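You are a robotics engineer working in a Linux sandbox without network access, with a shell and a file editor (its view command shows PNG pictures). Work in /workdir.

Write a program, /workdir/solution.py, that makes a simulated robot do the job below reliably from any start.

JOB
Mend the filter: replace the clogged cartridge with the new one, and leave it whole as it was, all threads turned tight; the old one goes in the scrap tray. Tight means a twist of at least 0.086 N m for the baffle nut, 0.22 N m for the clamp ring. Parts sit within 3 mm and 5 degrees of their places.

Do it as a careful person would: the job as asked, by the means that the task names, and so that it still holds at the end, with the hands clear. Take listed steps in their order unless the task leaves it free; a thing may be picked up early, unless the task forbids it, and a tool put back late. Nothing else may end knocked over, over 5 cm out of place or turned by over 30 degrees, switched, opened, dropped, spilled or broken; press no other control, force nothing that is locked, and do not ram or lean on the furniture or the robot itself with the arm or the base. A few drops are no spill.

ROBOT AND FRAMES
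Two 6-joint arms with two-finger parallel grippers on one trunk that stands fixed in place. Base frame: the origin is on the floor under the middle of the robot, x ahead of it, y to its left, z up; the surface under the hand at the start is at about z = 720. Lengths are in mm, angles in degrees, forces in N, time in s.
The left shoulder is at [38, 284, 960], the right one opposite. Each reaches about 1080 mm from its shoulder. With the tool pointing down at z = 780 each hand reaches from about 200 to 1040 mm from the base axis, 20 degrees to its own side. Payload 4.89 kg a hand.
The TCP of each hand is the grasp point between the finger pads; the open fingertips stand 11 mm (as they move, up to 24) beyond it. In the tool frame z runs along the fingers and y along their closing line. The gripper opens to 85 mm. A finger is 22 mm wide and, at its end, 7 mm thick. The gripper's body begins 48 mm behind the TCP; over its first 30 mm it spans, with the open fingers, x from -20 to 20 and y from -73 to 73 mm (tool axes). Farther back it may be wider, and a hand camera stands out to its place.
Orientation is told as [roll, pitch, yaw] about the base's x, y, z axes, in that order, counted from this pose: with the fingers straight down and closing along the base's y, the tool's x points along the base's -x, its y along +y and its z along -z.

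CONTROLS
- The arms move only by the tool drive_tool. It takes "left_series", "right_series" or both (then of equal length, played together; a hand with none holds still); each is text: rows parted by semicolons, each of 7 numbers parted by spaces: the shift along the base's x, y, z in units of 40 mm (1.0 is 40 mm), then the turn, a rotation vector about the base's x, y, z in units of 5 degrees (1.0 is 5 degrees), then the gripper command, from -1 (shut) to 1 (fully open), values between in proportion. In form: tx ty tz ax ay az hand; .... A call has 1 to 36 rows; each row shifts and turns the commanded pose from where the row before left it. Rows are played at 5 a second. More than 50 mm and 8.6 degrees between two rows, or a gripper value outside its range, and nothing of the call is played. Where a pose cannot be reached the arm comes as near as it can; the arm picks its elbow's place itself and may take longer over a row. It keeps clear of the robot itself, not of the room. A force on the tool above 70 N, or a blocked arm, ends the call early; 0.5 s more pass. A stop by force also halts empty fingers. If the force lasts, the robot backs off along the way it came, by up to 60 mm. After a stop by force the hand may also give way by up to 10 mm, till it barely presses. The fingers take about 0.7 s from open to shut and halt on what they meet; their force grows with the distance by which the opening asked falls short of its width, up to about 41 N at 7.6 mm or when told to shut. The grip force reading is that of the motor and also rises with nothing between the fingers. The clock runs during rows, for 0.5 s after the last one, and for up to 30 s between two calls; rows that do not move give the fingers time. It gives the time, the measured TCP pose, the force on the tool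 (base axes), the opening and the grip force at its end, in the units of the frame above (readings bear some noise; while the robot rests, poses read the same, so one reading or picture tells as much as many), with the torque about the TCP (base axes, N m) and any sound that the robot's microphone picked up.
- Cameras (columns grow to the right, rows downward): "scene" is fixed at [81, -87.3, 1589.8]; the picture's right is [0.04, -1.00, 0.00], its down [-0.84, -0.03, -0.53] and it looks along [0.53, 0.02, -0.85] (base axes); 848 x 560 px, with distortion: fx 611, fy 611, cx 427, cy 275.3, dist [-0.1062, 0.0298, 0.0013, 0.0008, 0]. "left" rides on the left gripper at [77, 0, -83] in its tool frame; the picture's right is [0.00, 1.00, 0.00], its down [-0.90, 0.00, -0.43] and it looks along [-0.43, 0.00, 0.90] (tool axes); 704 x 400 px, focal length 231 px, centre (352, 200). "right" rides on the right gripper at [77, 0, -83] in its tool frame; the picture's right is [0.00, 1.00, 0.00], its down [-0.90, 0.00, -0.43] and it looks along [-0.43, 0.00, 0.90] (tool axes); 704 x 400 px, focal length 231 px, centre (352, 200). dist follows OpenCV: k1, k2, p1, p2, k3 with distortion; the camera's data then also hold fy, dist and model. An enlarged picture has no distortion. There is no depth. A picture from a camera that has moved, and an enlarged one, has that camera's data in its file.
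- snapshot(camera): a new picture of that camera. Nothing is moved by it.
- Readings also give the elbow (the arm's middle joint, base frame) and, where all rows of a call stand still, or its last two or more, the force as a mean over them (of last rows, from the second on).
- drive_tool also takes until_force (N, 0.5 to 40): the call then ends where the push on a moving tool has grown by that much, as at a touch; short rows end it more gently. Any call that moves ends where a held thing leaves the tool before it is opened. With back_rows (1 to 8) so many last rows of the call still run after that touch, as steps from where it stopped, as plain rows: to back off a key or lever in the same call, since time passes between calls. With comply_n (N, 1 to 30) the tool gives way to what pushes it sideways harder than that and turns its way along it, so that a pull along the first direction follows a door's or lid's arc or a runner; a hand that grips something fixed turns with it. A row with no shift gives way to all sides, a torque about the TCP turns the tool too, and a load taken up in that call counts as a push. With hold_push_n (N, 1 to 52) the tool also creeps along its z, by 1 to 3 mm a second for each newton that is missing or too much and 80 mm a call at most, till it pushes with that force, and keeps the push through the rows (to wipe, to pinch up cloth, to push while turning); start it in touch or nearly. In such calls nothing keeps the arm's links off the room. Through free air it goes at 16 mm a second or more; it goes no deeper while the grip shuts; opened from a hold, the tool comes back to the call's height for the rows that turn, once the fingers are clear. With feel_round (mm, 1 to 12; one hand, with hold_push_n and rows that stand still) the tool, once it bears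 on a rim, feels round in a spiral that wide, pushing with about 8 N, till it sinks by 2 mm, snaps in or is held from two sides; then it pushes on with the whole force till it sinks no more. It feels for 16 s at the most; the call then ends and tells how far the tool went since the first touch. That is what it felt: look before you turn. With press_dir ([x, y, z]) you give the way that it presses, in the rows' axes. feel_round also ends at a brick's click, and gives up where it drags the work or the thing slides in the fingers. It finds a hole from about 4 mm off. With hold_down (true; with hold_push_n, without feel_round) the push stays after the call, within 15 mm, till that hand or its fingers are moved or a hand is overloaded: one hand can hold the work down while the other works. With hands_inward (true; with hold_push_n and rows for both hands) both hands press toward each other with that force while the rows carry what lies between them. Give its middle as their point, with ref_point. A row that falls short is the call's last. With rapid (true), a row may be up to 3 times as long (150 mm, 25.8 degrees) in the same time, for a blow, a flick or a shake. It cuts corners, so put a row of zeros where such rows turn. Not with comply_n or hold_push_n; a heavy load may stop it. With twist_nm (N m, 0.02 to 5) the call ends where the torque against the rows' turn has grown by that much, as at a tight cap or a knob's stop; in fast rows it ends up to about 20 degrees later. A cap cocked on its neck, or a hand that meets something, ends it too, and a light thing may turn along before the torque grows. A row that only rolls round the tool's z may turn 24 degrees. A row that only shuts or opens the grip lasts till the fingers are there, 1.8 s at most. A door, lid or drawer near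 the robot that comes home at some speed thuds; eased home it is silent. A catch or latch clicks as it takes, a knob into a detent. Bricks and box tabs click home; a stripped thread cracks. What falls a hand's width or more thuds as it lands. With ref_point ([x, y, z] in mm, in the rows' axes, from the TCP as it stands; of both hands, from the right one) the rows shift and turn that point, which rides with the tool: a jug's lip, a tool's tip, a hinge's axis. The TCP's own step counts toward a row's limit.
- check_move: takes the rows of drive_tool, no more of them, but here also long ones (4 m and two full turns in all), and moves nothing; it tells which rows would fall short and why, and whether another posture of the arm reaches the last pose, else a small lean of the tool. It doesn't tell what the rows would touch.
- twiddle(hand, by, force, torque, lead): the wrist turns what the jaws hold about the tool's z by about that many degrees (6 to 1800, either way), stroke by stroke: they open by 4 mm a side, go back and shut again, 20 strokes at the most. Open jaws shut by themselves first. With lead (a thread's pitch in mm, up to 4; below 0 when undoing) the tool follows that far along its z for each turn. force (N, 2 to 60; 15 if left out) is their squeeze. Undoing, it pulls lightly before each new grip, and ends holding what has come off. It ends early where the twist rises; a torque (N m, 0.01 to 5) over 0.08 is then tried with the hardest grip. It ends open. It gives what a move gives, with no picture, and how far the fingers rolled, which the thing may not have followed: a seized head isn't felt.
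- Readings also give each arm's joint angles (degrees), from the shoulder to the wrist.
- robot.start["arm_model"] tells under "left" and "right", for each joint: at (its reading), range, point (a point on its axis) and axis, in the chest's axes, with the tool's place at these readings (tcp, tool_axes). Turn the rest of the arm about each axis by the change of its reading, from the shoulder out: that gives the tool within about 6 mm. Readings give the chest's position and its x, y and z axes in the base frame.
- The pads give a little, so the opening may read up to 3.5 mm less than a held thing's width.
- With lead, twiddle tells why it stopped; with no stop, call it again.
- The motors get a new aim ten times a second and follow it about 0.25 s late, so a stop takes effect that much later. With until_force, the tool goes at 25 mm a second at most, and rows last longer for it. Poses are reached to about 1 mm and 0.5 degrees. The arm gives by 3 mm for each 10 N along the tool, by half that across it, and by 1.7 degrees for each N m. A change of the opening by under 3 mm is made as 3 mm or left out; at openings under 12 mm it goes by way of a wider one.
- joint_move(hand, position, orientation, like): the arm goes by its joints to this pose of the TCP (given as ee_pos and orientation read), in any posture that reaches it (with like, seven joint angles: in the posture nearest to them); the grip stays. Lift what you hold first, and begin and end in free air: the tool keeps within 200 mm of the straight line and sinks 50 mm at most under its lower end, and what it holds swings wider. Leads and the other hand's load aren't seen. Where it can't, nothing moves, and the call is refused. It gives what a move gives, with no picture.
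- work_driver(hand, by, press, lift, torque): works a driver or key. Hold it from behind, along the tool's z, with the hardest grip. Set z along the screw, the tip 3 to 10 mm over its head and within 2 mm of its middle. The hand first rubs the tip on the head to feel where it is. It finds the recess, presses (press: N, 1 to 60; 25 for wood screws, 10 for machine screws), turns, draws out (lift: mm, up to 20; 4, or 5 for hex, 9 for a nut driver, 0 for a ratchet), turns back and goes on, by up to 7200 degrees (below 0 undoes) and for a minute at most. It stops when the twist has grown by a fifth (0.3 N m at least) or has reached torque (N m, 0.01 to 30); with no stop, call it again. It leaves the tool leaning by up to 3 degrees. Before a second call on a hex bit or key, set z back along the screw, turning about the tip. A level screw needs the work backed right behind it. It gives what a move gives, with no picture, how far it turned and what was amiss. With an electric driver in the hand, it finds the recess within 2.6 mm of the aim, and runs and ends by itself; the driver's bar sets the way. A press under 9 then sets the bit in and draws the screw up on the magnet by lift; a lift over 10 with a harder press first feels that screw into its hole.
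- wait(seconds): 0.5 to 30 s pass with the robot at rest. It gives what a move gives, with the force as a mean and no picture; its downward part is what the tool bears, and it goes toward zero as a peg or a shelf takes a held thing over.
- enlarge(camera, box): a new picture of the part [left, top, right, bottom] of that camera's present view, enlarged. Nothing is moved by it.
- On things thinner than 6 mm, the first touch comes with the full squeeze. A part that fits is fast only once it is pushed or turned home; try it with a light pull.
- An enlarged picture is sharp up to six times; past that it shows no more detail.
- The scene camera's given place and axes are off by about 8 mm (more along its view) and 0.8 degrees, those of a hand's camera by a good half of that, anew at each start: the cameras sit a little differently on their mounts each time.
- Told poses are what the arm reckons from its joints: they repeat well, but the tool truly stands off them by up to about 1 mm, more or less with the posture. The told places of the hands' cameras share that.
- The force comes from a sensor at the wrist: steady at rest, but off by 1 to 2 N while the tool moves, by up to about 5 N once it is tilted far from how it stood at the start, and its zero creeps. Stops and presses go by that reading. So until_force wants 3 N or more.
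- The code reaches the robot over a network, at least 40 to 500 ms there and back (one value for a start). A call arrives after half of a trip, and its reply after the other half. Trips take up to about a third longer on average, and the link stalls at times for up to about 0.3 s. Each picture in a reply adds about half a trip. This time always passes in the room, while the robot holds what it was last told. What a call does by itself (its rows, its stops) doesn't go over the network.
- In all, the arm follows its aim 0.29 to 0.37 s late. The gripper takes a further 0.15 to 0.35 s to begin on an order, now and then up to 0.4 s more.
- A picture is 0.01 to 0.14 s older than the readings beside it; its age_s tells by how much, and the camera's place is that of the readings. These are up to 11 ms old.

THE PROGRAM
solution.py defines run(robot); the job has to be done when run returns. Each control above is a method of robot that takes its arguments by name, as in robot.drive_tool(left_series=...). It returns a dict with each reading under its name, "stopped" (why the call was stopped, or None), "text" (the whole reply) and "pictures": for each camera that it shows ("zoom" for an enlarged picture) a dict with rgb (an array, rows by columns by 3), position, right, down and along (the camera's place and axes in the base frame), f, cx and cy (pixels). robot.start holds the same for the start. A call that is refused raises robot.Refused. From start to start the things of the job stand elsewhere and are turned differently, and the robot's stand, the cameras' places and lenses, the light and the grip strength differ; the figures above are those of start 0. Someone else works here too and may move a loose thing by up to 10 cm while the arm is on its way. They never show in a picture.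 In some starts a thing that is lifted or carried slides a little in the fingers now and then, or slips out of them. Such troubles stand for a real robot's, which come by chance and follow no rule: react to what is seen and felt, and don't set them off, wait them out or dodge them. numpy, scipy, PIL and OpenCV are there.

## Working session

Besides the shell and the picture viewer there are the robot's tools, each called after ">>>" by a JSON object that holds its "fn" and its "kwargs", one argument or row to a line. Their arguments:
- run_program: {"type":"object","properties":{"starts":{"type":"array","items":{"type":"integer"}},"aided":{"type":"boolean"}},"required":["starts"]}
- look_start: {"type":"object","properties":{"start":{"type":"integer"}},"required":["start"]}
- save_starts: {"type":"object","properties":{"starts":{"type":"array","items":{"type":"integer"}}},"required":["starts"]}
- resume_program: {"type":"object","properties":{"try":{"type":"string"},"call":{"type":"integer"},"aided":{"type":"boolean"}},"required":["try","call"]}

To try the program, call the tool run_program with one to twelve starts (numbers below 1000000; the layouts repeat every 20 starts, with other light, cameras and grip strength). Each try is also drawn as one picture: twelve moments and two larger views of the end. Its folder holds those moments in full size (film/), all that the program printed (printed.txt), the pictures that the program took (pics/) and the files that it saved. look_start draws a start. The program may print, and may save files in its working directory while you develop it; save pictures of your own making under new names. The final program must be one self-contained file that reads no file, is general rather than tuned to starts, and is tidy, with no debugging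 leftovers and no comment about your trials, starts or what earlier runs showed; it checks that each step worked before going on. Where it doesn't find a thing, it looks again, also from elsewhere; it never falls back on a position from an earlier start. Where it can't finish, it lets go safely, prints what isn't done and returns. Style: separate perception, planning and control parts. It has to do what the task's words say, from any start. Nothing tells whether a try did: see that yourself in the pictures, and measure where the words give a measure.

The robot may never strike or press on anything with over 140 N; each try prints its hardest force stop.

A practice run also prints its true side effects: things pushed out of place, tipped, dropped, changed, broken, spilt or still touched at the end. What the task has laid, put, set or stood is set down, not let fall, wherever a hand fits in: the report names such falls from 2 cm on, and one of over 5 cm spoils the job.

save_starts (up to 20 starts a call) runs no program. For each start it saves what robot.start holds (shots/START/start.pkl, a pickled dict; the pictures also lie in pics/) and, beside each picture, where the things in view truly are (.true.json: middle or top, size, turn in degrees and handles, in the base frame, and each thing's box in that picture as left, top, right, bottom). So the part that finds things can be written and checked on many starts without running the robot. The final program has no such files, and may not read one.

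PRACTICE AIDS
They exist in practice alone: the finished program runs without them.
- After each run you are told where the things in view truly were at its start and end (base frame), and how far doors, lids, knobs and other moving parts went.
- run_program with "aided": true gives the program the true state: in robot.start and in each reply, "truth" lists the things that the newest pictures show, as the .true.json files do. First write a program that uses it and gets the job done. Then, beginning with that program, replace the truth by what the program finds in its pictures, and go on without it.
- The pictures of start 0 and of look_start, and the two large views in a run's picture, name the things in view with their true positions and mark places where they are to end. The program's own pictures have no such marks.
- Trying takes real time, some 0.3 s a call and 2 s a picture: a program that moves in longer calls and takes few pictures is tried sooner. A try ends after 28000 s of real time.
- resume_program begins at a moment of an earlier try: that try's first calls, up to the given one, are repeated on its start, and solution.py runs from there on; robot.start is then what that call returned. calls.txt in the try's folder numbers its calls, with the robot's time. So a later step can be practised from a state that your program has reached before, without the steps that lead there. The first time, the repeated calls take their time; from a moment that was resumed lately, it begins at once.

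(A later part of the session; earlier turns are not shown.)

```bash
cd /workdir && cat src/a_head.py src/b_parts.py src/c_see.py
```

```text
"""Replace the clogged cartridge of an air filter.

The filter is a stack on one upright axis: cartridge, baffle nut, bowl, guard and
clamp ring. One arm takes it apart, swaps the cartridge and builds it up again.

Lengths are in mm and angles in degrees. A tool pose is (x, y, z, roll, pitch, yaw).
"""

from contextlib import suppress
from dataclasses import dataclass, replace
from enum import Enum
from functools import cache, cached_property
from itertools import chain, product

import cv2
import numpy as np
from scipy import ndimage
from scipy.optimize import least_squares
from scipy.spatial.transform import Rotation

UP = np.array([0.0, 0.0, 1.0])


class Failure(Exception):
    """A step of the job cannot be completed."""


class Mishap(Failure):
    """A step went wrong in a way that another attempt may mend."""


# =============================================================================
# Geometry
# =============================================================================

def unit(vector):
    return vector / (np.linalg.norm(vector, axis=-1, keepdims=True) + 1e-12)


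def heading(yaw):
    return np.array([np.cos(np.radians(yaw)), np.sin(np.radians(yaw)), 0.0])


def azimuth(vector):
    return np.degrees(np.arctan2(vector[1], vector[0]))


def wrapped(angle):
    return (angle + 180.0) % 360.0 - 180.0


def level_distance(a, b):
    return np.linalg.norm(np.asarray(a)[..., :2] - np.asarray(b)[..., :2], axis=-1)


def square_grid(centre, radius, step):
    ticks = step * np.arange(-(radius // step), radius // step + 1)
    x, y = np.meshgrid(ticks, ticks)
    return centre + np.dstack([x, y, np.zeros_like(x)])


def disc_points(centre, radius, step):
    grid = square_grid(centre, radius, step)
    return grid[level_distance(grid, centre) <= radius]


def tool_pose(point, yaw=0.0, pitch=0.0, roll=0.0):
    return np.array([*point, roll, pitch, yaw], float)


def tool_axes(pose):
    """The tool's x, y and z as columns, in the base frame."""
    return Rotation.from_euler("xyz", pose[3:], degrees=True).as_matrix() * [-1, 1, -1]


def shifted(pose, shift):
    return np.concatenate([pose[:3] + shift, pose[3:]])


def at_height(pose, z):
    return shifted(pose, UP * (z - pose[2]))


def backed_off(pose, distance):
    return shifted(pose, -distance * tool_axes(pose)[:, 2])


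# =============================================================================
# The parts
# =============================================================================

@dataclass(frozen=True, eq=False)
class Part:
    """A turned part, with heights counted from its foot."""

    name: str
    profile: tuple          # (radius, height) of each rim, from the foot up
    colours: dict           # for each colour, (radius, height) of spots that show it
    seat: float             # its foot above the table in the whole filter
    width: float = 0.0      # what the fingers close on
    hold: float = 0.0       # the TCP above its foot when it is gripped standing
    waists: tuple = ()      # the heights at which it can be gripped when it has fallen over
    shown: tuple = (0, 99)  # the heights between which its outline can be relied on
    reversible: bool = False

    @property
    def height(self):
        return self.profile[-1][1]

    @property
    def radius(self):
        return max(self.profile)[0]

    @property
    def drums(self):
        """(radius, bottom, top) of the cylinders that fill the profile."""
        return [(min(r0, r1), z0, z1)
                for (r0, z0), (r1, z1) in zip(self.profile, self.profile[1:]) if z1 > z0]

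    def girth(self, z, span):
        """Its greatest width within the span of a height."""
        return 2 * max(r for r, bottom, top in self.drums if bottom - span < z < top + span)


NIPPLE = Part("drain nipple", ((4.5, 69), (4.5, 74), (3, 74), (3, 80), (2, 81)),
              {"brass": ((3, 79), (2, 81), (1, 81))}, seat=44)
BOWL = Part("bowl", ((24.5, 0), (24.5, 3), (19.5, 3), (19.5, 66), *NIPPLE.profile),
            {"pale": ((22, 0), (24.5, 1.5), (22, 3)), "brass": ((4.5, 72), (3, 76), (1, 81))},
            seat=44, width=38.4, hold=55, waists=(42, 60, 22))
GUARD = Part("bowl guard", ((24.5, 0), (24.5, 3), (22, 3), (22, 68), (20.3, 71), (8, 71)),
             {"red": ((22, 52), (22, 63), (14, 71))},
             seat=47, width=44, hold=55, waists=(57, 66, 38), shown=(17, 71))
RING = Part("clamp ring", ((29.2, 0), (29, 15), (22, 16), (22, 60)),
            {"dark": ((29.2, 7), (25, 16))}, seat=38, width=58, hold=23, shown=(0, 30))
NUT = Part("baffle nut", ((3.4, 0), (14.5, 0), (14.5, 3), (11, 6), (11, 17), (3.4, 17)),
           {"pale": ((9, 0), (11, 11), (7, 17))}, seat=83, width=21.6, hold=29.5, waists=(2,))
NEW = Part("new cartridge", ((7.5, 0), (12, 0), (12, 32), (7.5, 32)),
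           {"bronze": ((10, 0), (12, 9), (12, 23), (10, 32))},
           seat=51, width=24, hold=31, waists=(16, 3, 29), reversible=True)
OLD = replace(NEW, name="clogged cartridge", colours={"dark": NEW.colours["bronze"]})
STEM = Part("stem", ((5.8, 0), (5.8, 30), (3, 32), (3, 39)), {}, seat=51)
PORT_HEIGHT = 21.0


@dataclass(frozen=True)
class Thread:
    """A threaded part and the way that a hand turns it."""

    part: Part
    lead: float             # mm for each turn
    travel: float           # mm from tight to free
    tight: float            # the least twist that the job asks for, N m
    wanted: float           # the twist aimed at, N m
    felt: float             # the rise in twist that tells that it is down, N m
    pitch: float            # the tool's slant
    standoff: float         # how far back along the tool the fingers are clear of it
    sweep: float            # degrees for each stroke
    speed: float            # degrees a second


RING_THREAD = Thread(RING, lead=1.5, travel=4.5, tight=0.22, wanted=0.48, felt=0.3,
                     pitch=-45, standoff=60, sweep=120, speed=30)
NUT_THREAD = Thread(NUT, lead=1.0, travel=6.0, tight=0.086, wanted=0.16, felt=0.085,
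                    pitch=0, standoff=30, sweep=300, speed=42)


@dataclass
class Place:
    """Where a part is: the middle of its foot and the way its axis points."""

    foot: np.ndarray
    axis: np.ndarray
    score: float = 0.0

    def at(self, height):
        return self.foot + height * self.axis

    @property
    def tilt(self):
        return np.degrees(np.arccos(np.clip(self.axis[2], -1, 1)))


@dataclass
class Tray:
    """The scrap tray: its middle on the table and the heading of its long side."""

    middle: np.ndarray
    yaw: float

    LENGTH, WIDTH, RIM, FLOOR = 120.0, 80.0, 25.0, 4.0

    def inside(self, points):
        """How far the points lie within the tray's outer edge, seen from above."""
        offsets = points - self.middle
        return np.minimum(self.LENGTH / 2 - np.abs(offsets @ heading(self.yaw)),
                          self.WIDTH / 2 - np.abs(offsets @ heading(self.yaw + 90)))


# =============================================================================
# Perception: cameras and pictures
# =============================================================================

@dataclass
class Camera:
    """A pinhole camera; the rows of `axes` are its right, down and along."""

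    eye: np.ndarray
    axes: np.ndarray
    focal: np.ndarray
    centre: np.ndarray

    @classmethod
    def told(cls, picture):
        return cls(np.array(picture["position"], float),
                   np.array([picture["right"], picture["down"], picture["along"]], float),
                   np.array([picture["f"], picture.get("fy", picture["f"])], float),
                   np.array([picture["cx"], picture["cy"]], float))

    def corrected(self, error):
        """`error` holds a shift in the base frame, then a shift and a turn in its own axes."""
        turn = Rotation.from_rotvec(error[6:], degrees=True).as_matrix()
        return replace(self, eye=self.eye + error[:3] + error[3:6] @ self.axes,
                       axes=turn @ self.axes)

    def local(self, points):
        return (points - self.eye) @ self.axes.T

    def project(self, points):
        local = self.local(points)
        return self.centre + self.focal * local[..., :2] / np.maximum(local[..., 2:], 1.0)

    def pixels_per_mm(self, point):
        return self.focal[0] / max(self.local(point)[2], 30.0)


class View:
    """One picture with its camera, free of distortion and colour cast."""

    def __init__(self, picture, camera, white):
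        self.camera = camera
        self.rgb = (np.asarray(picture["rgb"]) / white).astype(np.float32)
        if np.any(picture.get("dist", 0)):
            matrix = np.vstack([np.column_stack([np.diag(camera.focal), camera.centre]), UP])
            self.rgb = cv2.undistort(self.rgb, matrix, np.array(picture["dist"], float))

    def shows(self, pixels):
        return np.all((pixels > 1) & (pixels < np.array(self.rgb.shape[1::-1]) - 2), axis=-1)

    def lookup(self, image, pixels):
        """The image's values at the pixels; zero outside the picture."""
        shown = self.shows(pixels)
        index = np.rint(pixels * shown[..., None]).astype(int)
        return image[index[..., 1], index[..., 0]] * shown

    @cached_property
    def colours(self):
        hsv = cv2.cvtColor(cv2.GaussianBlur(self.rgb, (0, 0), 1.0), cv2.COLOR_RGB2HSV)
        hue, saturation, value = cv2.split(hsv)
        value /= np.percentile(value, 65) + 1
        golden = (hue > 29) & (hue < 64) & (saturation > 0.33)
        return {"red": ((hue < 16) | (hue > 335)) & (saturation > 0.25),
                "brass": ndimage.binary_dilation(golden),
                "bronze": ndimage.binary_dilation(golden & (value > 0.34)),
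                "yellow": (hue > 37) & (hue < 68) & (saturation > 0.25),
                "pale": (saturation < 0.3) & (value > 0.3),
                "grey": (saturation < 0.22) & (value > 0.3),
                "dark": value < np.where(golden, 0.42, 0.65)}

    @cached_property
    def gradients(self):
        """Slopes of the logarithm of each colour, so that shade does not weaken an edge."""
        image = cv2.GaussianBlur(np.log(self.rgb + 20), (0, 0), 1.0)
        return [cv2.Sobel(image, -1, *order, scale=0.125) for order in ((1, 0), (0, 1))]

    def grain(self, blur):
        """The direction of the edge near each pixel as a doubled angle; zero without one."""
        gx, gy = self.gradients
        products = np.dstack([(a * b).sum(axis=2) for a, b in ((gx, gx), (gy, gy), (gx, gy))])
        xx, yy, xy = cv2.split(cv2.GaussianBlur(products, (0, 0), blur))
        return (xx - yy + 2j * xy) / (xx + yy + 4e-4 / blur)


def white_of(picture):
    """The camera's colour cast, from the bright and nearly grey pixels of a wide picture."""
    pixels = np.asarray(picture["rgb"], float).reshape(-1, 3) + 1
    low, high = pixels.min(axis=1), pixels.max(axis=1)
    greys = pixels[(low > 0.65 * high) & (high > np.percentile(high, 40)) & (high < 245)]
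    return np.median(greys / greys.mean(axis=1, keepdims=True), axis=0) if len(greys) else 1.0


def solve_mount(cameras, poses, points):
    """Work out how a hand's camera truly sits, from one fixed point as it appears from
    several poses of the tool. Return the camera's error, the point and the misfit in mm."""
    rows = np.vstack([np.hstack([tool_axes(pose), np.eye(3)]) for pose in poses])
    levers = np.concatenate([pose[:3] - camera.eye for camera, pose in zip(cameras, poses)])
    base_shift = np.linalg.lstsq(rows, levers, rcond=None)[0][3:]
    sights = np.array([camera.local(point) for camera, point in zip(cameras, points)])
    rays = unit(sights)

    def gaps(values):
        error = np.append(base_shift, values[3:])
        gap = np.array([camera.corrected(error).local(values[:3]) for camera in cameras]) - sights
        return gap - 0.9 * rays * np.sum(gap * rays, axis=1, keepdims=True)

    def misfit(values):
        return np.concatenate([gaps(values).ravel() / 0.2, values[3:6] / 5, values[6:] / 0.5])

    values = least_squares(misfit, np.append(np.mean(points, axis=0), np.zeros(6)), loss="soft_l1").x
    return (np.append(base_shift, values[3:]), values[:3],
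            np.median(np.linalg.norm(gaps(values), axis=1)))


# =============================================================================
# Perception: finding a part by its outline
# =============================================================================

# How far a part may be shifted along and turned about three axes from where it is guessed.
STANDING = np.array([3, 3, 0.05, 0.1, 0.1, 0.1])
UPRIGHT = np.array([5, 5, 5, 0.3, 0.3, 0.3])
ON_AXIS = np.array([0.2, 0.2, 3, 0.5, 0.5, 0.5])
IN_FINGERS = np.array([3, 0.3, 3, 0.3, 4, 0.3])
FREE = np.array([4, 4, 3, 8, 8, 8])


@cache
def outline_samples(part, spacing):
    """Rows of (radius, height, angle, side): rims with side 0, flanks with side 1 or -1."""
    rims = [(r, z, angle, 0) for r, z in part.profile
            for angle in np.linspace(0, 2 * np.pi, int(2 * np.pi * r / spacing) + 7)[1:]]
    flanks = [(r, z, 0, side) for r, bottom, top in part.drums for side in (-1, 1)
              for z in np.arange(bottom + 2, top - 1.5, spacing)]
    return np.array([row for row in rims + flanks if part.shown[0] <= row[1] <= part.shown[1]])


def lay_out(part, samples, place, eye):
    """The samples' points and tangents as seen from the eye, for one place or many,
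    and whether the part's own body leaves them in sight."""
    radius, z, angle, side = samples.T
    foot, axis = np.broadcast_arrays(place.foot, place.axis)
    eye_z = np.sum((eye - foot) * axis, axis=-1, keepdims=True)
    across = eye - foot - eye_z * axis
    eye_x = np.linalg.norm(across, axis=-1, keepdims=True) + 1e-9
    frame = np.stack([across / eye_x, np.cross(axis, across / eye_x), axis], axis=-2)
    angle = angle + side * np.arccos(np.minimum(radius / eye_x, 1))
    x, y, z = np.broadcast_arrays(radius * np.cos(angle), radius * np.sin(angle), z)
    tangents = np.where(side[:, None], UP, np.stack([-y, x, 0 * x], axis=-1) / radius[:, None])

    in_sight = (side == 0) | (eye_x > radius)
    nearest = (y * y - x * (eye_x - x)) / ((eye_x - x) ** 2 + y * y + 1e-9)
    for drum_radius, bottom, top in part.drums:
        ends = [(level - z) / (eye_z - z + 1e-9) for level in (bottom + 0.05, top - 0.05)]
        enter, leave = np.maximum(np.minimum(*ends), 0), np.maximum(*ends)
        t = np.clip(nearest, enter, leave)
        passes = np.hypot(x + t * (eye_x - x), y - t * y) > drum_radius - 0.05
        in_sight &= passes | (leave < enter)
    return foot[..., None, :] + np.stack([x, y, z], axis=-1) @ frame, tangents @ frame, in_sight


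def outline(camera, part, place, spacing=2.0):
    """The outline's pixels, their normals, and which of them are in sight."""
    points, tangents, in_sight = lay_out(part, outline_samples(part, spacing), place, camera.eye)
    pixels = camera.project(points)
    normals = unit(camera.project(points + 0.1 * tangents) - pixels)[..., ::-1] * [1, -1]
    return pixels, normals, in_sight


def edge_score(view, grain, part, place, spacing=2.0):
    """How well the picture's edges run along the outline: 1 at best, about 0 by chance.
    The outline's prevailing direction is discounted, so that mere stripes score nothing."""
    pixels, normals, in_sight = outline(view.camera, part, place, spacing)
    expected = (normals[..., 0] + 1j * normals[..., 1]) ** 2 * in_sight
    prevailing = expected.sum(axis=-1, keepdims=True) / (in_sight.sum(axis=-1, keepdims=True) + 1)
    weights = np.conj(expected - prevailing) * in_sight
    return (np.sum(view.lookup(grain, pixels) * weights, axis=-1).real
            / (np.sum(expected * weights, axis=-1).real + 1))


def colour_score(view, part, place):
    """The share of the part's surface that shows its colour, for its worst colour."""
    share = np.ones(place.foot.shape[:-1])
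    for colour, spots in part.colours.items():
        samples = np.array([(r, z, k * np.pi / 4, 0) for r, z in spots for k in range(8)])
        points, _, in_sight = lay_out(part, samples, place, view.camera.eye)
        match = view.lookup(view.colours[colour], view.camera.project(points)) & in_sight
        share = np.minimum(share, (match.sum(axis=-1) + 0.1) / (in_sight.sum(axis=-1) + 0.2))
    return share


def nearest_edges(view, pixels, normals, reach):
    """For each pixel the edge along its normal within the reach, and the trust in it."""
    steps = np.linspace(-reach, reach, 41)
    probes = (pixels[:, None] + steps[:, None] * normals[:, None]).astype(np.float32)
    gx, gy = (cv2.remap(image, probes, None, cv2.INTER_CUBIC) for image in view.gradients)
    nx, ny = normals.T[:, :, None, None]
    strength = np.linalg.norm(gx * nx + gy * ny, axis=2) - np.linalg.norm(gx * ny - gy * nx, axis=2)
    crests = strength >= ndimage.maximum_filter1d(strength, 3, mode="constant", cval=np.inf)
    peaks = np.maximum(strength, 0) * crests
    trust = peaks ** 2 / (peaks ** 2 + 0.02 ** 2)
    best = np.argmax(trust * np.exp(-0.7 * (steps / reach) ** 2), axis=1)
    return pixels + steps[best, None] * normals, trust[np.arange(len(best)), best]


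def refine(views, part, place, spread, frame):
    """Shift and turn the place, in the frame's axes, till the outline lies on the edges."""
    half = part.height / 2

    def moved(values):
        axis = Rotation.from_rotvec(frame @ values[3:], degrees=True).apply(place.axis)
        return Place(place.at(half) + frame @ values[:3] - half * axis, axis)

    def match(view, values, reach_mm):
        reach = max(reach_mm * view.camera.pixels_per_mm(place.at(half)), 2.0)
        pixels, normals, in_sight = outline(view.camera, part, moved(values))
        edges, trust = nearest_edges(view, pixels, normals, reach)
        weight = trust * (in_sight & view.shows(pixels)) / (0.3 * reach)
        return view.camera, edges, normals * weight[:, None]

    def misfit(values, matches):
        gaps = np.concatenate([np.sum((outline(camera, part, moved(values))[0] - edges) * pull, axis=1)
                               for camera, edges, pull in matches])
        return np.append(np.sign(gaps) * np.sqrt(np.log1p(gaps ** 2)), values / spread)

    values = np.zeros(6)
    for reach_mm in (3.0, 2.0, 1.2, 0.7, 0.6):
        matches = [match(view, values, reach_mm) for view in views]
        values = least_squares(misfit, values, args=(matches,), x_scale=spread, max_nfev=4).x
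    return moved(values)


def find(views, part, guesses, spread, frame=np.eye(3), least=0.5, tries=3):
    """The places near the guesses at which all the views show the part, the best first."""
    feet, axes = (np.reshape(a, (-1, 3)) for a in np.broadcast_arrays(guesses.foot, guesses.axis))
    middles = feet + axes * part.height / 2
    shown = np.all([view.shows(view.camera.project(middles)) for view in views], axis=0)
    if not shown.any():
        return []
    scales = [view.camera.pixels_per_mm(middles[shown].mean(axis=0)) for view in views]
    coarse = [view.grain(max(0.8 * scale, 1.0)) for view, scale in zip(views, scales)]
    fine = [view.grain(max(0.3 * scale, 0.7)) for view, scale in zip(views, scales)]

    def coloured(place):
        return np.mean([colour_score(view, part, place) for view in views], axis=0)

    def edged(place, grains, spacing):
        return np.mean([edge_score(view, grain, part, place, spacing)
                        for view, grain in zip(views, grains)], axis=0)

    scores = np.zeros(len(feet))
    for some in np.array_split(np.flatnonzero(shown), shown.sum() // 2000 + 1):
        some = some[coloured(Place(feet[some], axes[some])) > 0.3]
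        scores[some] = edged(Place(feet[some], axes[some]), coarse, 4.0)

    found = []
    for _ in range(tries):
        best = np.argmax(scores)
        if scores[best] < least / 2:
            break
        place = refine(views, part, Place(feet[best], axes[best].copy()), spread, frame)
        place.score = edged(place, fine, 2.0)
        if place.score > least and coloured(place) > 0.35:
            found.append(place)
        scores[(np.linalg.norm(middles - middles[best], axis=1) < 5) & (axes @ axes[best] > 0.9)] = 0
    return best_first(found)


def best_first(places):
    return sorted(places, key=lambda place: -place.score)


def centred(part, middles, axes):
    """The places of a part with any of the middles and any of the axes."""
    return Place(middles[:, None] - axes * part.height / 2, axes)


def lying_guesses(part, spots):
    """The places of a part that lies on its side over any of the spots."""
    yaws = np.arange(0, 180 if part.reversible else 360, 600 / part.height)
    dip = (part.radius - part.width / 2) / (0.8 * part.height)
    axes = unit(np.array([heading(yaw) - dip * UP for yaw in yaws]))
    return centred(part, spots + (part.radius - dip * part.height / 2) * UP, axes)


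# =============================================================================
# Perception: the table and the tray
# =============================================================================

def bare_table(view, grid):
    """Which points of a level grid the view shows as plain, unbroken table top."""
    slope = np.sqrt(sum((image ** 2).sum(axis=2) for image in view.gradients))
    plain = view.colours["grey"] & ~ndimage.binary_dilation(slope > 0.045)
    labels, _ = ndimage.label(ndimage.binary_opening(
        view.lookup(plain, view.camera.project(grid)), iterations=2))
    return labels == 1 + np.argmax(np.bincount(labels.ravel(), minlength=2)[1:])


def find_tray(view, centre, radius):
    """The yellow tray within the radius of a point on the table, or None."""
    step = 2.0
    grid = square_grid(centre + Tray.RIM * UP, radius, step)
    yellow = ndimage.binary_fill_holes(view.lookup(view.colours["yellow"], view.camera.project(grid)))
    disc = cv2.getStructuringElement(cv2.MORPH_ELLIPSE, (19, 19))
    broad = cv2.morphologyEx(yellow.astype(np.uint8), cv2.MORPH_OPEN, disc)
    labels, count = ndimage.label(broad)
    for label in range(1, count + 1):
        middle, size, angle = cv2.minAreaRect(grid[labels == label][:, :2].astype(np.float32))
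        if abs(max(size) - Tray.LENGTH) < 16 and abs(min(size) - Tray.WIDTH) < 16:
            return Tray(np.array([*middle, centre[2]]), angle + 90 * (size[0] < size[1]))
    return None
```

```bash
cd /workdir && cat src/d_plan.py src/e_arm.py
```

```text
# =============================================================================
# Planning
# =============================================================================

TABLE_HEIGHT = 720.0
SHOULDERS = {"left": np.array([38.0, 284.0, 960.0]), "right": np.array([38.0, -284.0, 960.0])}
SWIVELS = {"left": np.array([60.0, 420.0, 960.0]), "right": np.array([60.0, -420.0, 960.0])}
FULL_OPENING = 85.0
FINGER_WIDTH = 22.0
PITCH_RANGE = (-48.0, 55.0)


class Goal(Enum):
    ASIDE = "standing on the table"
    TRAY = "in the scrap tray"
    SEAT = "in its place in the filter"


def spare_reach(points, side, pointing=-UP):
    """How much farther out the arm could stretch with its tool at the points."""
    links, side_step, wrist_link, hand = 817.0, 134.0, 100.0, 242.0
    wrist = points - hand * pointing - SWIVELS[side]
    stretch = np.sqrt(links ** 2 - wrist[..., 2] ** 2) - wrist_link * pointing[2]
    return np.hypot(stretch, side_step) - np.linalg.norm(wrist[..., :2], axis=-1)


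def drawn_in(pose, side, spare=20.0):
    """The pose, shifted toward the arm if it leaves less reach to spare than this."""
    lack = max(spare - spare_reach(pose[:3], side, tool_axes(pose)[:, 2]), 0)
    return shifted(pose, lack * heading(azimuth(SWIVELS[side] - pose[:3])))


def strain(pose, side):
    """A cost that grows as the pose, or the way back from it, nears the end of the reach."""
    back = backed_off(pose, 50)
    return 3 * max(40 - spare_reach(np.array([pose[:3], back[:3]]), side, tool_axes(pose)[:, 2]).min(), 0)


def handiest_side(points):
    return max(SWIVELS, key=lambda side: spare_reach(np.array(points), side).min())


def fingertip_reach(opening):
    return np.interp(opening, [0, 24, 59, 85], [24, 23.3, 19, 11])


def fingertip_drop(opening, pitch):
    """How far the fingers' lowest corner lies under the TCP."""
    angle = np.radians(abs(pitch))
    return fingertip_reach(opening) * np.cos(angle) + FINGER_WIDTH / 2 * np.sin(angle)


def hand_spheres(opening):
    """Rows of (x, y, z, radius) in the tool frame that fill fingers, body and camera."""
    tip, half = fingertip_reach(opening), opening / 2
    fingers = [(x, half + 4, z, 4) for x in (-7, 0, 7) for z in (tip - 4, tip - 14, tip - 26)]
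    links = [(0, half + 11, -22, 13), (0, half + 17, -42, 16), (0, 48, -66, 21), (0, 20, -68, 21)]
    camera = [(82, 20, -92, 20), (50, 12, -100, 20), (-43, 12, -95, 20)]
    wrist = [(0, 0, -115, 42), (0, 0, -165, 45), (0, 0, -240, 65)]
    one_side = np.array(fingers + links + camera, float)
    return np.vstack([one_side, one_side * [1, -1, 1, 1], wrist])


@dataclass
class Hold:
    """A way to take hold of a part."""

    pose: np.ndarray
    width: float            # what the fingers close on
    opening: float          # how wide they come in
    cost: float


@dataclass
class Grasp:
    """A part as it sits in the fingers, in the tool frame."""

    part: Part
    foot: np.ndarray
    axis: np.ndarray

    @classmethod
    def of(cls, part, place, pose):
        axes = tool_axes(pose)
        return cls(part, (place.foot - pose[:3]) @ axes, place.axis @ axes)

    @classmethod
    def expected(cls, part, place, pose):
        """As the part will sit once the closing fingers have squared it up."""
        loose = cls.of(part, facing_hand(part, place, pose), pose)
        axis = unit(loose.axis * ([0, 1, 0] if loose.by_the_ends else [1, 0, 1]))
        middle = (loose.foot + loose.axis * part.height / 2) * [1, 0, 1]
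        return cls(part, middle - axis * part.height / 2, axis)

    def place(self, pose):
        axes = tool_axes(pose)
        return Place(pose[:3] + axes @ self.foot, axes @ self.axis)

    @property
    def by_the_ends(self):
        return abs(self.axis[1]) > 0.7

    @property
    def width(self):
        return self.part.height if self.by_the_ends else self.part.width

    @property
    def lean(self):
        """The tool's pitch at which the part is upright."""
        return 90.0 if self.by_the_ends else np.degrees(np.arctan2(self.axis[0], -self.axis[2]))

    @property
    def can_stand(self):
        """A part rights itself from a slant, and the more so the squatter it is."""
        allowance = 16 * self.part.radius / self.part.height
        return abs(self.lean - np.clip(self.lean, *PITCH_RANGE)) < allowance

    @property
    def resting_pitch(self):
        """The tool's pitch that stands the part up or, where none does, lays it level."""
        return np.clip(self.lean - (0 if self.can_stand else np.copysign(93, self.lean)), *PITCH_RANGE)

    def spheres(self):
        """Rows like those of the hand; the ring hangs round the guard and below it."""
        radius, low = self.part.radius, 0.0
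        if self.part is GUARD:
            radius, low = RING.radius, RING.seat - GUARD.seat
        turns = Rotation.from_rotvec(np.outer(range(0, 360, 30), self.axis), degrees=True)
        spokes = turns.apply(unit(np.cross(self.axis, [1, 1, 0])))
        return np.array([[*(self.foot + z * self.axis + r * spoke), 1.0] for spoke in spokes
                         for z in (low, self.part.height) for r in (radius / 3, radius)])

    def pose_on(self, spot, yaw, pitch):
        """The tool's pose that rests the part on the spot."""
        pose = tool_pose(np.zeros(3), yaw, pitch)
        place = self.place(pose)
        middle = place.at(self.part.height / 2)
        return shifted(pose, spot - [middle[0], middle[1], lowest_point(self.part, place)])


def lowest_point(part, place):
    slope = np.sin(np.radians(place.tilt))
    return min(place.at(z)[2] - radius * slope for radius, z in part.profile)


class Bench:
    """What is known of the table: the filter's axis, bare ground, tray and parts."""

    RADIUS, STEP = 340.0, 2.5

    def __init__(self, axis):
        self.axis = axis
        self.grid = square_grid(axis, self.RADIUS, self.STEP)
        self.bare = level_distance(self.grid, axis) > 60
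        self.ports = np.zeros_like(self.bare)
        self.snags = []
        self.tray = None
        self.places = {part: self.seat(part) for part in (OLD, NUT, BOWL, GUARD)}

    def seat(self, part):
        return Place(self.axis + part.seat * UP, UP)

    def on_filter(self, place):
        return level_distance(place.foot, self.axis) < 15

    def set_ground(self, bare):
        """Take the bare table as seen, and count in what the loose things stand on."""
        under_cartridge = level_distance(self.grid, self.places[NEW].foot) < 28
        self.bare = ~ndimage.binary_opening(
            ~(bare | under_cartridge | (self.tray.inside(self.grid) > -14)), iterations=2)

    def fulfils(self, part, goal):
        place = self.places[part]
        middle = place.at(part.height / 2)
        if goal is Goal.TRAY:
            depth = lowest_point(part, place) - self.axis[2]
            return self.tray.inside(middle) > 12 and depth < Tray.FLOOR + 6
        if goal is Goal.SEAT:
            return np.linalg.norm(place.foot - self.seat(part).foot) < 2.8 and place.tilt < 4
        return level_distance(middle, self.axis) > 70 and place.tilt < 15

    # ---- obstacles ----

    def obstacles(self, without=None):
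        """The tops of upright columns that stand for all that the hand should not meet.
        Things that are not known are taken to be the taller the wider they are."""
        from_axis = level_distance(self.grid, self.axis)
        unknown = 30 + 1.5 * self.STEP * ndimage.distance_transform_edt(~self.bare)
        heights = np.select(
            [from_axis < 8, from_axis < 40, self.ports & (from_axis < 64), from_axis < 82],
            [STEM.seat + STEM.height, BOWL.seat, PORT_HEIGHT + 7, 6], np.minimum(unknown, 270))
        columns = [(self.grid + heights[..., None] * UP)[::2, ::2][~self.bare[::2, ::2]], *self.snags]
        if self.tray:
            columns.append(self.grid[np.abs(self.tray.inside(self.grid) - 2) < 2] + Tray.RIM * UP)
        for part, place in self.places.items():
            if part is not without:
                drums = part.drums + ([(RING.radius, 0, 16)] if part is GUARD else [])
                slope = np.sin(np.radians(place.tilt))
                columns += [disc_points(place.at(z) + radius * slope * UP, radius + 1, 3.0)
                            for radius, bottom, top in drums for z in (bottom, (bottom + top) / 2, top)]
        return np.vstack(columns)

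    def note_snag(self, pose, opening):
        """Remember where the fingertips were when the hand met something unforeseen."""
        tips = hand_spheres(opening)[:, :3]
        self.snags.append(pose[:3] + tips[tips[:, 2] == tips[:, 2].max()] @ tool_axes(pose).T)

    def _gaps(self, pose, spheres, columns):
        """Level distances from the spheres to the columns near them, and heights over them."""
        centres = pose[:3] + spheres[:, :3] @ tool_axes(pose).T
        near = columns[level_distance(columns, centres.mean(axis=0)) < 240]
        return level_distance(centres, near[:, None]), centres[:, 2] - near[:, None, 2]

    def _crowding(self, poses, spheres, columns):
        """A cost that grows as the hand comes within 8 mm of something at the poses."""
        clearance = 8.0
        for pose in poses:
            level, over = self._gaps(pose, spheres, columns)
            clearance = np.min(np.hypot(level, np.maximum(over, 0)) - spheres[:, 3], initial=clearance)
        return 2 * (8 - clearance) + 20 * max(1.5 - clearance, 0) + 200 * max(-clearance, 0)

    def route(self, start, end, spheres, carried=None):
        """The poses over start and end between which the hand clears everything."""
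        columns, margin = self.obstacles(without=carried), 16.0
        height = min(max(start[2], end[2]), self.axis[2] + 200)
        count = int(level_distance(start, end) / 12 + np.abs(end - start)[3:].max() / 8)
        for pose in np.linspace(start, end, count + 2)[1:-1]:
            level, over = self._gaps(pose, spheres, columns)
            short = (spheres[:, 3] + margin - over)[level < spheres[:, 3] + margin]
            height = np.max(pose[2] + short, initial=height)
        return [at_height(pose, max(pose[2], height)) for pose in (start, end)]

    # ---- where parts may be, and where they may go ----

    def ground_under(self, points):
        """The points set down on the table or on the tray's floor."""
        floor = Tray.FLOOR * (self.tray.inside(points) > 0) if self.tray else 0.0
        return points + (self.axis[2] + floor - points[..., 2])[..., None] * UP

    def _vacant(self, points, part):
        """Whether the filter's head and the other parts leave room for the part there."""
        vacant = level_distance(points, self.axis) > 30 + 0.7 * part.radius
        for other, place in self.places.items():
            if other is not part:
                gap = level_distance(points, place.at(other.height / 2))
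                vacant &= gap > 0.7 * (part.radius + other.radius)
        return vacant

    def may_rest(self, part, place):
        """Whether the part could be there: on the filter's head, or else on the ground."""
        middle = place.at(part.height / 2)
        height = lowest_point(part, place) - self.ground_under(middle)[2]
        from_axis = level_distance(middle, self.axis)
        if from_axis < 30:
            return height > (part.seat if from_axis < 10 else RING.seat) - 12
        return self._vacant(middle, part) and -7 < height < (14 if from_axis < 90 else 7)

    def resting_places(self, part, centre, radius):
        """Sets of guesses at how a loose part may have come to rest near a point."""
        open_ground = ndimage.binary_dilation(self.bare, iterations=5)
        open_ground |= level_distance(self.grid, self.axis) < 120
        spots = self.grid[open_ground & (level_distance(self.grid, centre) < radius)]
        spots = self.ground_under(spots[self._vacant(spots, part)])
        guesses = [Place(spots, UP), lying_guesses(part, spots[::2])]
        if part is NUT:
            guesses.append(Place(spots + part.height * UP, -UP))
        if level_distance(centre, self.axis) < radius:
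            feet = disc_points(self.seat(part).foot, 7, 2.0)[:, None] + np.arange(-2, 76, 2)[:, None] * UP
            feet = feet.reshape(-1, 3)
            askew = [unit(UP + slope * heading(yaw)) for slope in (0.45, 1.1) for yaw in range(0, 360, 30)]
            guesses += [Place(feet, UP), centred(part, feet[::2] + part.height / 2 * UP, np.array(askew))]
        return guesses

    def parking_spots(self, part, side):
        """Free spots in easy reach and away from edges and other things, the best first."""
        spots = self.grid[::4, ::4].reshape(-1, 3)
        room = self.STEP * ndimage.distance_transform_edt(self.bare)[::4, ::4].ravel()
        room = np.minimum(room, 10 - self.tray.inside(spots))
        apart = np.min([level_distance(spots, place.at(other.height / 2))
                        for other, place in self.places.items() if other is not part], axis=0)
        spare = spare_reach(spots + 200 * UP, side)
        merit = (np.minimum(room, 75) + np.minimum(apart, 105) + 0.4 * np.minimum(spare, 120)
                 - 0.4 * level_distance(spots, self.axis))
        free = (room > RING.radius + 8) & (apart > 70) & (spare > 30)
        return spots[free][np.argsort(-merit[free])]

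    # ---- poses of the hand, each list with the best first ----

    def _standing_holds(self, part, place):
        opening = max(part.width + 16, 2 * part.radius + 8)
        for yaw, pitch in product(range(-120, 121, 15), (0, -20, -35)):
            pose = backed_off(tool_pose(place.at(part.hold - 12), yaw, pitch), 12)
            yield Hold(pose, part.width, opening, abs(yaw) / 15 + 2 * abs(pitch))

    def _fallen_holds(self, part, place):
        """The cheap holds are those from which the part can be stood up. The others serve
        to get it out of a tight spot first."""
        def pose_at(z, yaw, pitch, back):
            pose = backed_off(tool_pose(place.at(z), wrapped(yaw), pitch), back)
            lowest = self.ground_under(pose[:3])[2] + 2 + fingertip_drop(part.width, pitch)
            return at_height(pose, max(pose[2], lowest))

        inverted, along = place.tilt > 145, azimuth(place.axis) + np.array([0, 180])
        for cost, gap, back in ((0, 14, 12), (12, 7, 18)):
            for (rank, waist), yaw, pitch in product(
                    enumerate(part.waists), range(-180, 180, 30) if inverted else along, (-45, 0, 45, 52)):
                pose = pose_at(waist, yaw, pitch, back)
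                grasp = Grasp.expected(part, place, pose)
                useful = abs(pitch) > 40 if inverted else grasp.can_stand
                turning = abs(pitch + grasp.lean) / 8 if useful else 60 + abs(pitch)
                width = part.girth(waist, FINGER_WIDTH)
                yield Hold(pose, width, width + gap, cost + 15 * rank + turning)
            if part.height < FULL_OPENING / 2 and 65 < place.tilt < 115:
                for yaw in along + 90:
                    yield Hold(pose_at(part.height / 2, yaw, 0, back), part.height, part.height + gap, cost + 70)

    def holds(self, part, place, side):
        options = self._standing_holds if place.tilt < 35 else self._fallen_holds
        columns = self.obstacles(without=part)

        def total(hold):
            way_in = [backed_off(hold.pose, distance) for distance in (30, 15, 0)]
            spheres = np.vstack([hand_spheres(hold.opening), hand_spheres(hold.width + 3)])
            return hold.cost + strain(hold.pose, side) + self._crowding(way_in, spheres, columns)

        return sorted(options(part, place), key=total)

    def release_poses(self, grasp, goal, side, best_yaw=0.0):
        """Poses that bring the held part to its goal."""
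        part, slants = grasp.part, [0]
        if goal is Goal.SEAT:
            spots = [self.seat(part).foot]
        elif goal is Goal.TRAY:
            middle, along = self.tray.middle + Tray.FLOOR * UP, heading(self.tray.yaw)
            spots, slants = [middle, middle - 20 * along, middle + 20 * along], [0, -15, -30]
        else:
            spots = self.parking_spots(part, side)[:24:6]
        options = []
        for (rank, spot), slant, turn in product(enumerate(spots), slants, range(-150, 151, 30)):
            pitch = grasp.resting_pitch + slant
            pose = grasp.pose_on(spot, best_yaw + turn, pitch)
            pose = at_height(pose, max(pose[2], spot[2] + fingertip_drop(part.width, pitch)))
            options.append((3 * rank + 2 * abs(slant) + abs(turn) / 10, pose))
        spheres, columns = hand_spheres(part.width + 16), self.obstacles(without=part)
        if goal is Goal.SEAT:
            columns = columns[level_distance(columns, self.axis) > 35]
        options.sort(key=lambda option: option[0] + strain(option[1], side)
                     + self._crowding([option[1]], spheres, columns))
        return [pose for _, pose in options]

    def headroom(self, part, goal):
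        """How far over its goal a part has to be held to be clear of what it goes onto."""
        if goal is not Goal.SEAT:
            return Tray.RIM + 14
        below = [STEM] + [other for other in (NUT, BOWL) if other.radius < part.radius]
        top = BOWL.seat + BOWL.height if part is GUARD else max(p.seat + p.height for p in below)
        return top + 16 - (RING if part is GUARD else part).seat

    def thread_pose(self, thread, yaw, rise=0.0):
        """The grasp on a threaded part that stands `rise` over its seat. A slanted hand
        stays a little short of the axis, to keep its palm off the guard."""
        point = self.seat(thread.part).at(thread.part.hold + rise)
        return tool_pose(point + thread.pitch / 11 * heading(yaw), yaw, thread.pitch)

    def stroke_middles(self, thread, side):
        """Yaws about which the hand can sweep; the wrist's own middle faces from the shoulder."""
        easy = azimuth(self.axis - SHOULDERS[side]) if thread.sweep > 180 else 0.0
        columns = self.obstacles()
        columns = columns[level_distance(columns, self.axis) > 60]
        spheres = hand_spheres(thread.part.width + 14)

        def cost(middle):
            yaws = middle + np.linspace(-0.5, 0.5, 9) * thread.sweep
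            poses = [self.thread_pose(thread, yaw) for yaw in yaws]
            return abs(middle - easy) + self._crowding(poses, spheres, columns)

        return sorted(easy + np.arange(-45, 46, 15), key=cost)

    def helix(self, pose, end_yaw, lead):
        """Waypoints that screw the tool about the filter's axis from the pose to a yaw."""
        angle = end_yaw - pose[5]
        return [tool_pose(self.axis + lead * turn / 360 * UP
                          + Rotation.from_euler("z", turn, degrees=True).apply(pose[:3] - self.axis),
                          pose[5] + turn, pose[4], pose[3])
                for turn in np.linspace(0, angle, int(abs(angle) / 24) + 2)[1:]]


def facing_hand(part, place, pose):
    """The place, told so that the top of a reversible part is its end toward the hand."""
    if part.reversible and place.axis @ tool_axes(pose)[:, 2] > 0:
        return Place(place.at(part.height), -place.axis, place.score)
    return place


def viewpoints(point, height, side, yaw=0.0):
    """Poses that look down at a point: from right over it if the arm reaches, or from near."""
    best = drawn_in(at_height(tool_pose(point, yaw), height), side)
    easy = at_height(tool_pose(SHOULDERS[side] * [1, 0.5, 1] + [500, 0, 0], yaw), height)
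    return [best + share * (easy - best) for share in (0, 0.15, 0.3, 0.5)]


# =============================================================================
# Control: one arm and its camera
# =============================================================================

class Arm:
    """Drives one arm to absolute poses and keeps its latest readings."""

    ROWS_PER_SECOND = 5
    ROWS_PER_CALL = 36
    PLAIN_TURN_SPEED = 42.0

    def __init__(self, robot, side):
        self.robot, self.side = robot, side
        self.aim = np.zeros(6)
        self._read(robot.start)
        self.aim = self.pose.copy()
        self.asked_opening = FULL_OPENING
        self.grasp = None

    def _read(self, reply):
        def reading(name):
            return np.array(reply[f"{self.side}_{name}"], float)

        self.pose = np.concatenate([reading("ee_pos"), reading("orientation")])
        self.pose[5] = self.aim[5] + wrapped(self.pose[5] - self.aim[5])
        self.force, self.torque = reading("force"), reading("wrist_torque")
        self.opening = float(reading("opening"))

    def _series(self, poses):
        hand = np.clip(2 * self.asked_opening / FULL_OPENING - 1, -1, 1)
        rows = []
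        for before, after in zip([self.aim, *poses], poses):
            turn = Rotation.from_matrix(tool_axes(after) @ tool_axes(before).T)
            row = [*(after - before)[:3] / 40, *turn.as_rotvec(degrees=True) / 5, hand]
            rows.append(" ".join(f"{value:.5f}" for value in row))
        return {f"{self.side}_series": "; ".join(rows)}

    def _steps(self, targets, speed, turn_speed):
        poses, last = [], self.aim
        for target in targets:
            seconds = max(np.linalg.norm((target - last)[:3]) / speed,
                          np.linalg.norm((target - last)[3:]) / turn_speed)
            count = max(1, int(np.ceil(seconds * self.ROWS_PER_SECOND - 1e-6)))
            poses.extend(np.linspace(last, target, count + 1)[1:])
            last = target
        return poses

    def _play(self, poses, bound, **stops):
        """Play one row for each pose; return whether a stop that was asked for ended it."""
        try:
            reply = self.robot.drive_tool(**self._series(poses), **stops)
        except self.robot.Refused as refusal:
            raise Mishap(f"a move was refused: {refusal}") from None
        self.aim = (self.aim + poses[-1]) / 2
        self._read(reply)
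        if reply["stopped"] or "out of reach" in reply["text"]:
            self.aim = self.pose.copy()
            if not any(words in reply["text"] for words in ("as was asked", "amount asked")):
                raise Mishap(reply["stopped"] or "a pose is out of reach")
            return True
        self.aim = poses[-1].copy()
        if not bound:
            error = self.pose - self.aim
            self.aim += error * (0.5 if np.abs(error).max() < 1.5 else 1.0)
        return False

    def reaches(self, *targets):
        poses = self._steps(targets, speed=2000, turn_speed=250)
        try:
            return "would fall short" not in self.robot.check_move(**self._series(poses))["text"]
        except self.robot.Refused:
            return False

    def move(self, *targets, speed=180.0, turn_speed=40.0, bound=False, **stops):
        """Go through the targets. Return True if a force or twist that was asked for
        ended the move; any other stop is a Mishap. `bound` tells that the hand bears
        on something, so that its lag behind the aim is no drift to be corrected."""
        poses = self._steps(targets, speed, turn_speed)
        if turn_speed > self.PLAIN_TURN_SPEED:
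            stops["rapid"] = True
        return any(self._play(poses[first:first + self.ROWS_PER_CALL], bound, **stops)
                   for first in range(0, len(poses), self.ROWS_PER_CALL))

    def feel(self, target, speed=25.0, force=5.0, bound=False):
        """Go slowly toward the target; return True if the hand met something first."""
        return self.move(target, speed=speed, bound=bound, until_force=force)

    def travel(self, bench, target):
        """Go to the target over everything on the bench."""
        spheres, carried = hand_spheres(max(self.opening, self.asked_opening)), None
        if self.grasp:
            spheres, carried = np.vstack([spheres, self.grasp.spheres()]), self.grasp.part
        over = [drawn_in(pose, self.side, 5) for pose in bench.route(self.aim, target, spheres, carried)]
        self.move(*over, target, speed=120 if carried else 200)

    def settle(self, target):
        """Take out what error is left from the target, in free air."""
        for _ in range(3):
            if np.abs(self.pose - target).max() > 0.55:
                self.move(target)

    def rest(self, seconds=0.6):
        self._play([self.aim] * int(np.ceil(seconds * self.ROWS_PER_SECOND)), bound=True)

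    def set_fingers(self, opening):
        self.asked_opening = min(opening, FULL_OPENING)
        self._play([self.aim], bound=True)

    def first_reachable(self, options, path=lambda pose: [pose]):
        for option in options:
            if self.reaches(*path(option)):
                return option
        raise Mishap(f"the {self.side} arm does not reach there")

    def park(self):
        """Go up and out to its own side, out of the other arm's way."""
        spot = SHOULDERS[self.side] * [1, 2, 1] + [390, 0, 220]
        self.move(at_height(self.aim, max(self.aim[2], TABLE_HEIGHT + 320)), tool_pose(spot))


class Eye:
    """The camera on an arm's hand."""

    def __init__(self, arm):
        self.arm = arm
        picture = arm.robot.start["pictures"][arm.side]
        camera, axes = Camera.told(picture), tool_axes(arm.pose)
        self.in_tool = replace(camera, eye=(camera.eye - arm.pose[:3]) @ axes, axes=camera.axes @ axes)
        self.size = np.array(np.shape(picture["rgb"])[1::-1])
        self.white = white_of(picture)
        self.error = np.zeros(9)

    def _take(self, middle, zoom):
        half = self.size / 2 / np.clip(zoom, 1.2, 6.0)
        middle = np.clip(middle, half, self.size - half)
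        box = [int(round(value)) for value in (*(middle - half), *(middle + half))]
        picture = self.arm.robot.enlarge(camera=self.arm.side, box=box)["pictures"]["zoom"]
        return View(picture, Camera.told(picture).corrected(self.error), self.white)

    def look_round(self):
        """The widest view that the fingers leave free."""
        return self._take(self.size * [0.5, 0.0], 1.6)

    def look_at(self, point, radius):
        """A view that is filled by a ball of the radius about the point."""
        pose, axes = self.arm.pose, tool_axes(self.arm.pose)
        camera = replace(self.in_tool, eye=pose[:3] + axes @ self.in_tool.eye,
                         axes=self.in_tool.axes @ axes.T).corrected(self.error)
        return self._take(camera.project(point), self.size[1] / (2 * radius * camera.pixels_per_mm(point)))

    def look_at_part(self, part, place, slack=12.0):
        return self.look_at(place.at(0.55 * part.height), np.hypot(part.radius, part.height / 2) + slack)
```

```bash
cd /workdir && cat src/f_scout.py
```

```text
# =============================================================================
# Control: looking for things
# =============================================================================

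OVERVIEW_HEIGHT = 370.0


def guard_leads(eyes):
    """Spots on the table over which the guard seems to stand: first as the start
    pictures show it, then as the hands see it from other places."""
    spots = disc_points(np.array([600.0, 0.0, TABLE_HEIGHT]), 600, 4.0)

    def leads(views):
        found = [place for view in views for place in find(
            [view], GUARD, Place(spots + GUARD.seat * UP, UP), STANDING, least=0.35, tries=4)]
        kept = []
        for place in best_first(found):
            if all(level_distance(place.foot, other) > 40 for other in kept):
                kept.append(place.at(-GUARD.seat))
        return kept

    pictures = eyes["left"].arm.robot.start["pictures"].values()
    yield from leads([View(picture, Camera.told(picture), white_of(picture)) for picture in pictures])
    for x, y in product((480, 650), (0, -280, 280)):
        spot = np.array([x, y, TABLE_HEIGHT])
        eye = call_in(eyes, handiest_side([spot]))
        hover_high(eye.arm, spot)
        yield from leads([eye.look_round()])


def call_in(eyes, side):
    """Park the other arm and return this side's camera."""
    for other, eye in eyes.items():
        if other != side:
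            eye.arm.park()
    return eyes[side]


def hover_high(arm, spot, height=OVERVIEW_HEIGHT):
    pose = arm.first_reachable(viewpoints(spot, spot[2] + height, arm.side))
    arm.move(at_height(arm.aim, max(arm.aim[2], spot[2] + 300)), pose)


def calibrate(eye, spot):
    """Look at the guard from round about, which tells both how the camera sits on the
    hand and where the filter is. Return the point on the table under its axis."""
    arm, easy = eye.arm, azimuth(spot - SHOULDERS[eye.arm.side])
    hover_high(arm, spot, 300)
    cameras, poses, tops = [], [], []
    guard = Place(spot + GUARD.seat * UP, UP)
    for distance, yaw, pitch, roll, aside in (
            (180, 0, 0, 0, 0), (60, easy - 110, 0, 0, 0), (50, easy, 0, 0, 0),
            (55, easy + 110, 0, 0, 0), (80, 0, 0, 0, 65), (55, 0, 0, -28, 0),
            (55, 0, 0, 28, 0), (80, 0, 0, 0, -65), (60, 0, -28, 0, 0)):
        top = guard.at(GUARD.height) + [0, aside, 0]
        pose = backed_off(tool_pose(top, yaw, pitch, roll), distance)
        if not arm.reaches(pose):
            continue
        arm.move(pose, turn_speed=60)
        arm.rest(0.2)
        view = eye.look_at_part(GUARD, guard, slack=20)
        found = find([view], GUARD, Place(disc_points(guard.foot, 30, 1.5), UP), UPRIGHT, least=0.6)
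        if found:
            guard = Place(found[0].foot, UP)
            cameras.append(view.camera)
            poses.append(arm.pose)
            tops.append(found[0].at(GUARD.height))
    if len(tops) < 6:
        raise Mishap("the filter was seen from too few sides")
    error, top, misfit = solve_mount(cameras, poses, tops)
    if misfit > 0.8:
        raise Mishap("the views of the filter do not agree")
    eye.error = error
    return top - (GUARD.seat + GUARD.height) * UP


def find_filter(eyes):
    """Find the filter, choose the arm for the job and return that arm's scout."""
    for lead in guard_leads(eyes):
        try:
            eye = call_in(eyes, handiest_side([lead]))
            hover_high(eye.arm, lead - [40, 0, 0])
            view = eye.look_round()
            feet = disc_points(lead + GUARD.seat * UP, 70, 2.5)
            guards = find([view], GUARD, Place(feet, UP), STANDING, least=0.6)
            if not guards:
                continue
            spot = guards[0].at(-GUARD.seat)
            tray = find_tray(view, spot, Bench.RADIUS)
            spares = find([view], NEW, Place(disc_points(spot, Bench.RADIUS, 2.5), UP), STANDING)
            needed = [spot] + [place.foot for place in spares[:1]] + ([tray.middle] if tray else [])
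            eye = call_in(eyes, handiest_side(needed))
            return Scout(eye, Bench(calibrate(eye, spot)))
        except Mishap as mishap:
            print(f"Looking for the filter again: {mishap}")
    raise Failure("the filter was not found")


class Scout:
    """Moves a calibrated hand camera about and keeps the bench up to date."""

    def __init__(self, eye, bench):
        self.eye, self.arm, self.bench = eye, eye.arm, bench

    def _hover(self, point, height, yaw=0.0):
        poses = viewpoints(point, self.bench.axis[2] + height, self.arm.side, yaw)
        self.arm.travel(self.bench, self.arm.first_reachable(poses))

    def _overviews(self):
        """Wide views of the table, first round the filter and then farther out."""
        for shift in ((-130, 0), (60, 0), (-60, -170), (-60, 170), (-260, 0), (120, -150), (120, 150)):
            self._hover(self.bench.axis + [*shift, 0], OVERVIEW_HEIGHT)
            yield self.eye.look_round()

    def survey(self):
        """Map the bare table, and find the tray and the new cartridge."""
        bench, bare = self.bench, False
        spots = bench.grid[level_distance(bench.grid, bench.axis) > 40]
        for count, view in enumerate(self._overviews(), start=1):
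            bare = bare | bare_table(view, bench.grid)
            bench.ports |= view.lookup(view.colours["brass"], view.camera.project(bench.grid + PORT_HEIGHT * UP))
            bench.tray = find_tray(view, bench.axis, bench.RADIUS) or bench.tray
            for place in find([view], NEW, Place(spots, UP), STANDING, least=0.6)[:1]:
                bench.places[NEW] = place
            if count >= 2 and bench.tray and NEW in bench.places:
                bench.set_ground(bare)
                return
        raise Failure(f"the {NEW.name if bench.tray else 'scrap tray'} was not found")

    def locate_tray(self):
        bench = self.bench
        self._hover(bench.tray.middle + [50, 0, 0], 220)
        for view in chain([self.eye.look_round()], self._overviews()):
            tray = find_tray(view, bench.tray.middle, bench.RADIUS)
            if tray:
                bench.tray = tray
                return
        raise Failure("the scrap tray was not found")

    def glance(self, part, least=0.6):
        """From where the hand is: the part upright near its last place, or None."""
        bench, last = self.bench, self.bench.places[part]
        view = self.eye.look_at_part(part, last, slack=20)
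        if bench.on_filter(last):
            feet, spread = bench.seat(part).foot + np.arange(-2, 14)[:, None] * UP, ON_AXIS
        else:
            feet, spread = bench.ground_under(disc_points(last.foot, 50, 1.5)), STANDING
        return next(iter(find([view], part, Place(feet, UP), spread, least=least)), None)

    def locate(self, part):
        """Find the part where it was left or else wherever it has got to."""
        last, place = self.bench.places[part], None
        if last.tilt < 5:
            self._hover(last.foot, last.at(part.height)[2] - self.bench.axis[2] + 65)
            place = self.glance(part)
        place = place or self._inspect(part, last) or self._search(part, last)
        self.bench.places[part] = facing_hand(part, place, tool_pose(place.foot))
        return self.bench.places[part]

    def _find_loose(self, views, part, centre, radius, least):
        return best_first(place for guesses in self.bench.resting_places(part, centre, radius)
                          for place in find(views, part, guesses, FREE, least=least)
                          if self.bench.may_rest(part, place))

    def _inspect(self, part, lead):
        """The part in any attitude near the lead, as seen from two sides, or None."""
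        middle, views = lead.at(part.height / 2), []
        for yaw in (-50, 50):
            self._hover(middle, middle[2] - self.bench.axis[2] + 135, yaw)
            views.append(self.eye.look_at_part(part, lead, slack=45))
        return next(iter(self._find_loose(views, part, middle, 45, least=0.58)), None)

    def _search(self, part, last):
        """Look round the last place, then all over the table, and follow up the leads."""
        self._hover(last.foot, 260)
        for view in chain([self.eye.look_round()], self._overviews()):
            tried = []
            for lead in self._find_loose([view], part, self.bench.axis, Bench.RADIUS, least=0.5):
                middle = lead.at(part.height / 2)
                if len(tried) < 2 and all(level_distance(middle, other) > 35 for other in tried):
                    tried.append(middle)
                    place = self._inspect(part, lead)
                    if place:
                        return place
        raise Failure(f"the {part.name} was not found")

    def check_grasp(self):
        """See how the held part sits in the fingers now: slid at most, or else swung too."""
        arm, part = self.arm, self.arm.grasp.part
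        expected, axes = arm.grasp.place(arm.pose), tool_axes(arm.pose)
        slides = disc_points(np.zeros(3), 15, 1.2) @ axes.T[[0, 2, 1]]
        view = self.eye.look_at_part(part, expected)

        def fits(model, swings, least):
            turns = Rotation.from_rotvec(np.outer(swings, axes[:, 1]), degrees=True)
            guesses = centred(part, expected.at(part.height / 2) + slides, turns.apply(expected.axis))
            return find([view], model, guesses, IN_FINGERS, axes, least)

        found = fits(replace(part, colours={}), [0], 0.55) or fits(part, range(-18, 19, 3), 0.42)
        if not found or arm.opening < arm.grasp.width - 4:
            raise Mishap(f"the {part.name} is not in the fingers as it should be")
        arm.grasp = Grasp.of(part, found[0], arm.pose)

    def ring_rise(self):
        """How far over its seat the clamp ring stands."""
        seat = self.bench.seat(RING)
        view = self.eye.look_at(seat.at(20), RING.radius + 16)
        feet = disc_points(seat.foot, 1.5, 1.0)[:, None] + np.outer(range(-1, 13), UP)
        found = find([view], RING, Place(feet, UP), ON_AXIS, least=0.42)
        if not found:
            raise Mishap("the clamp ring is not seen on the filter")
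        return found[0].foot[2] - seat.foot[2]

    def bowl_has_risen(self, rise):
        """Whether the drain nipple still sticks out of a guard that is lifted this far."""
        place = Place(self.bench.seat(NIPPLE).at(rise), UP)
        return colour_score(self.eye.look_at(place.at(NIPPLE.height), 20), NIPPLE, place) > 0.2
```

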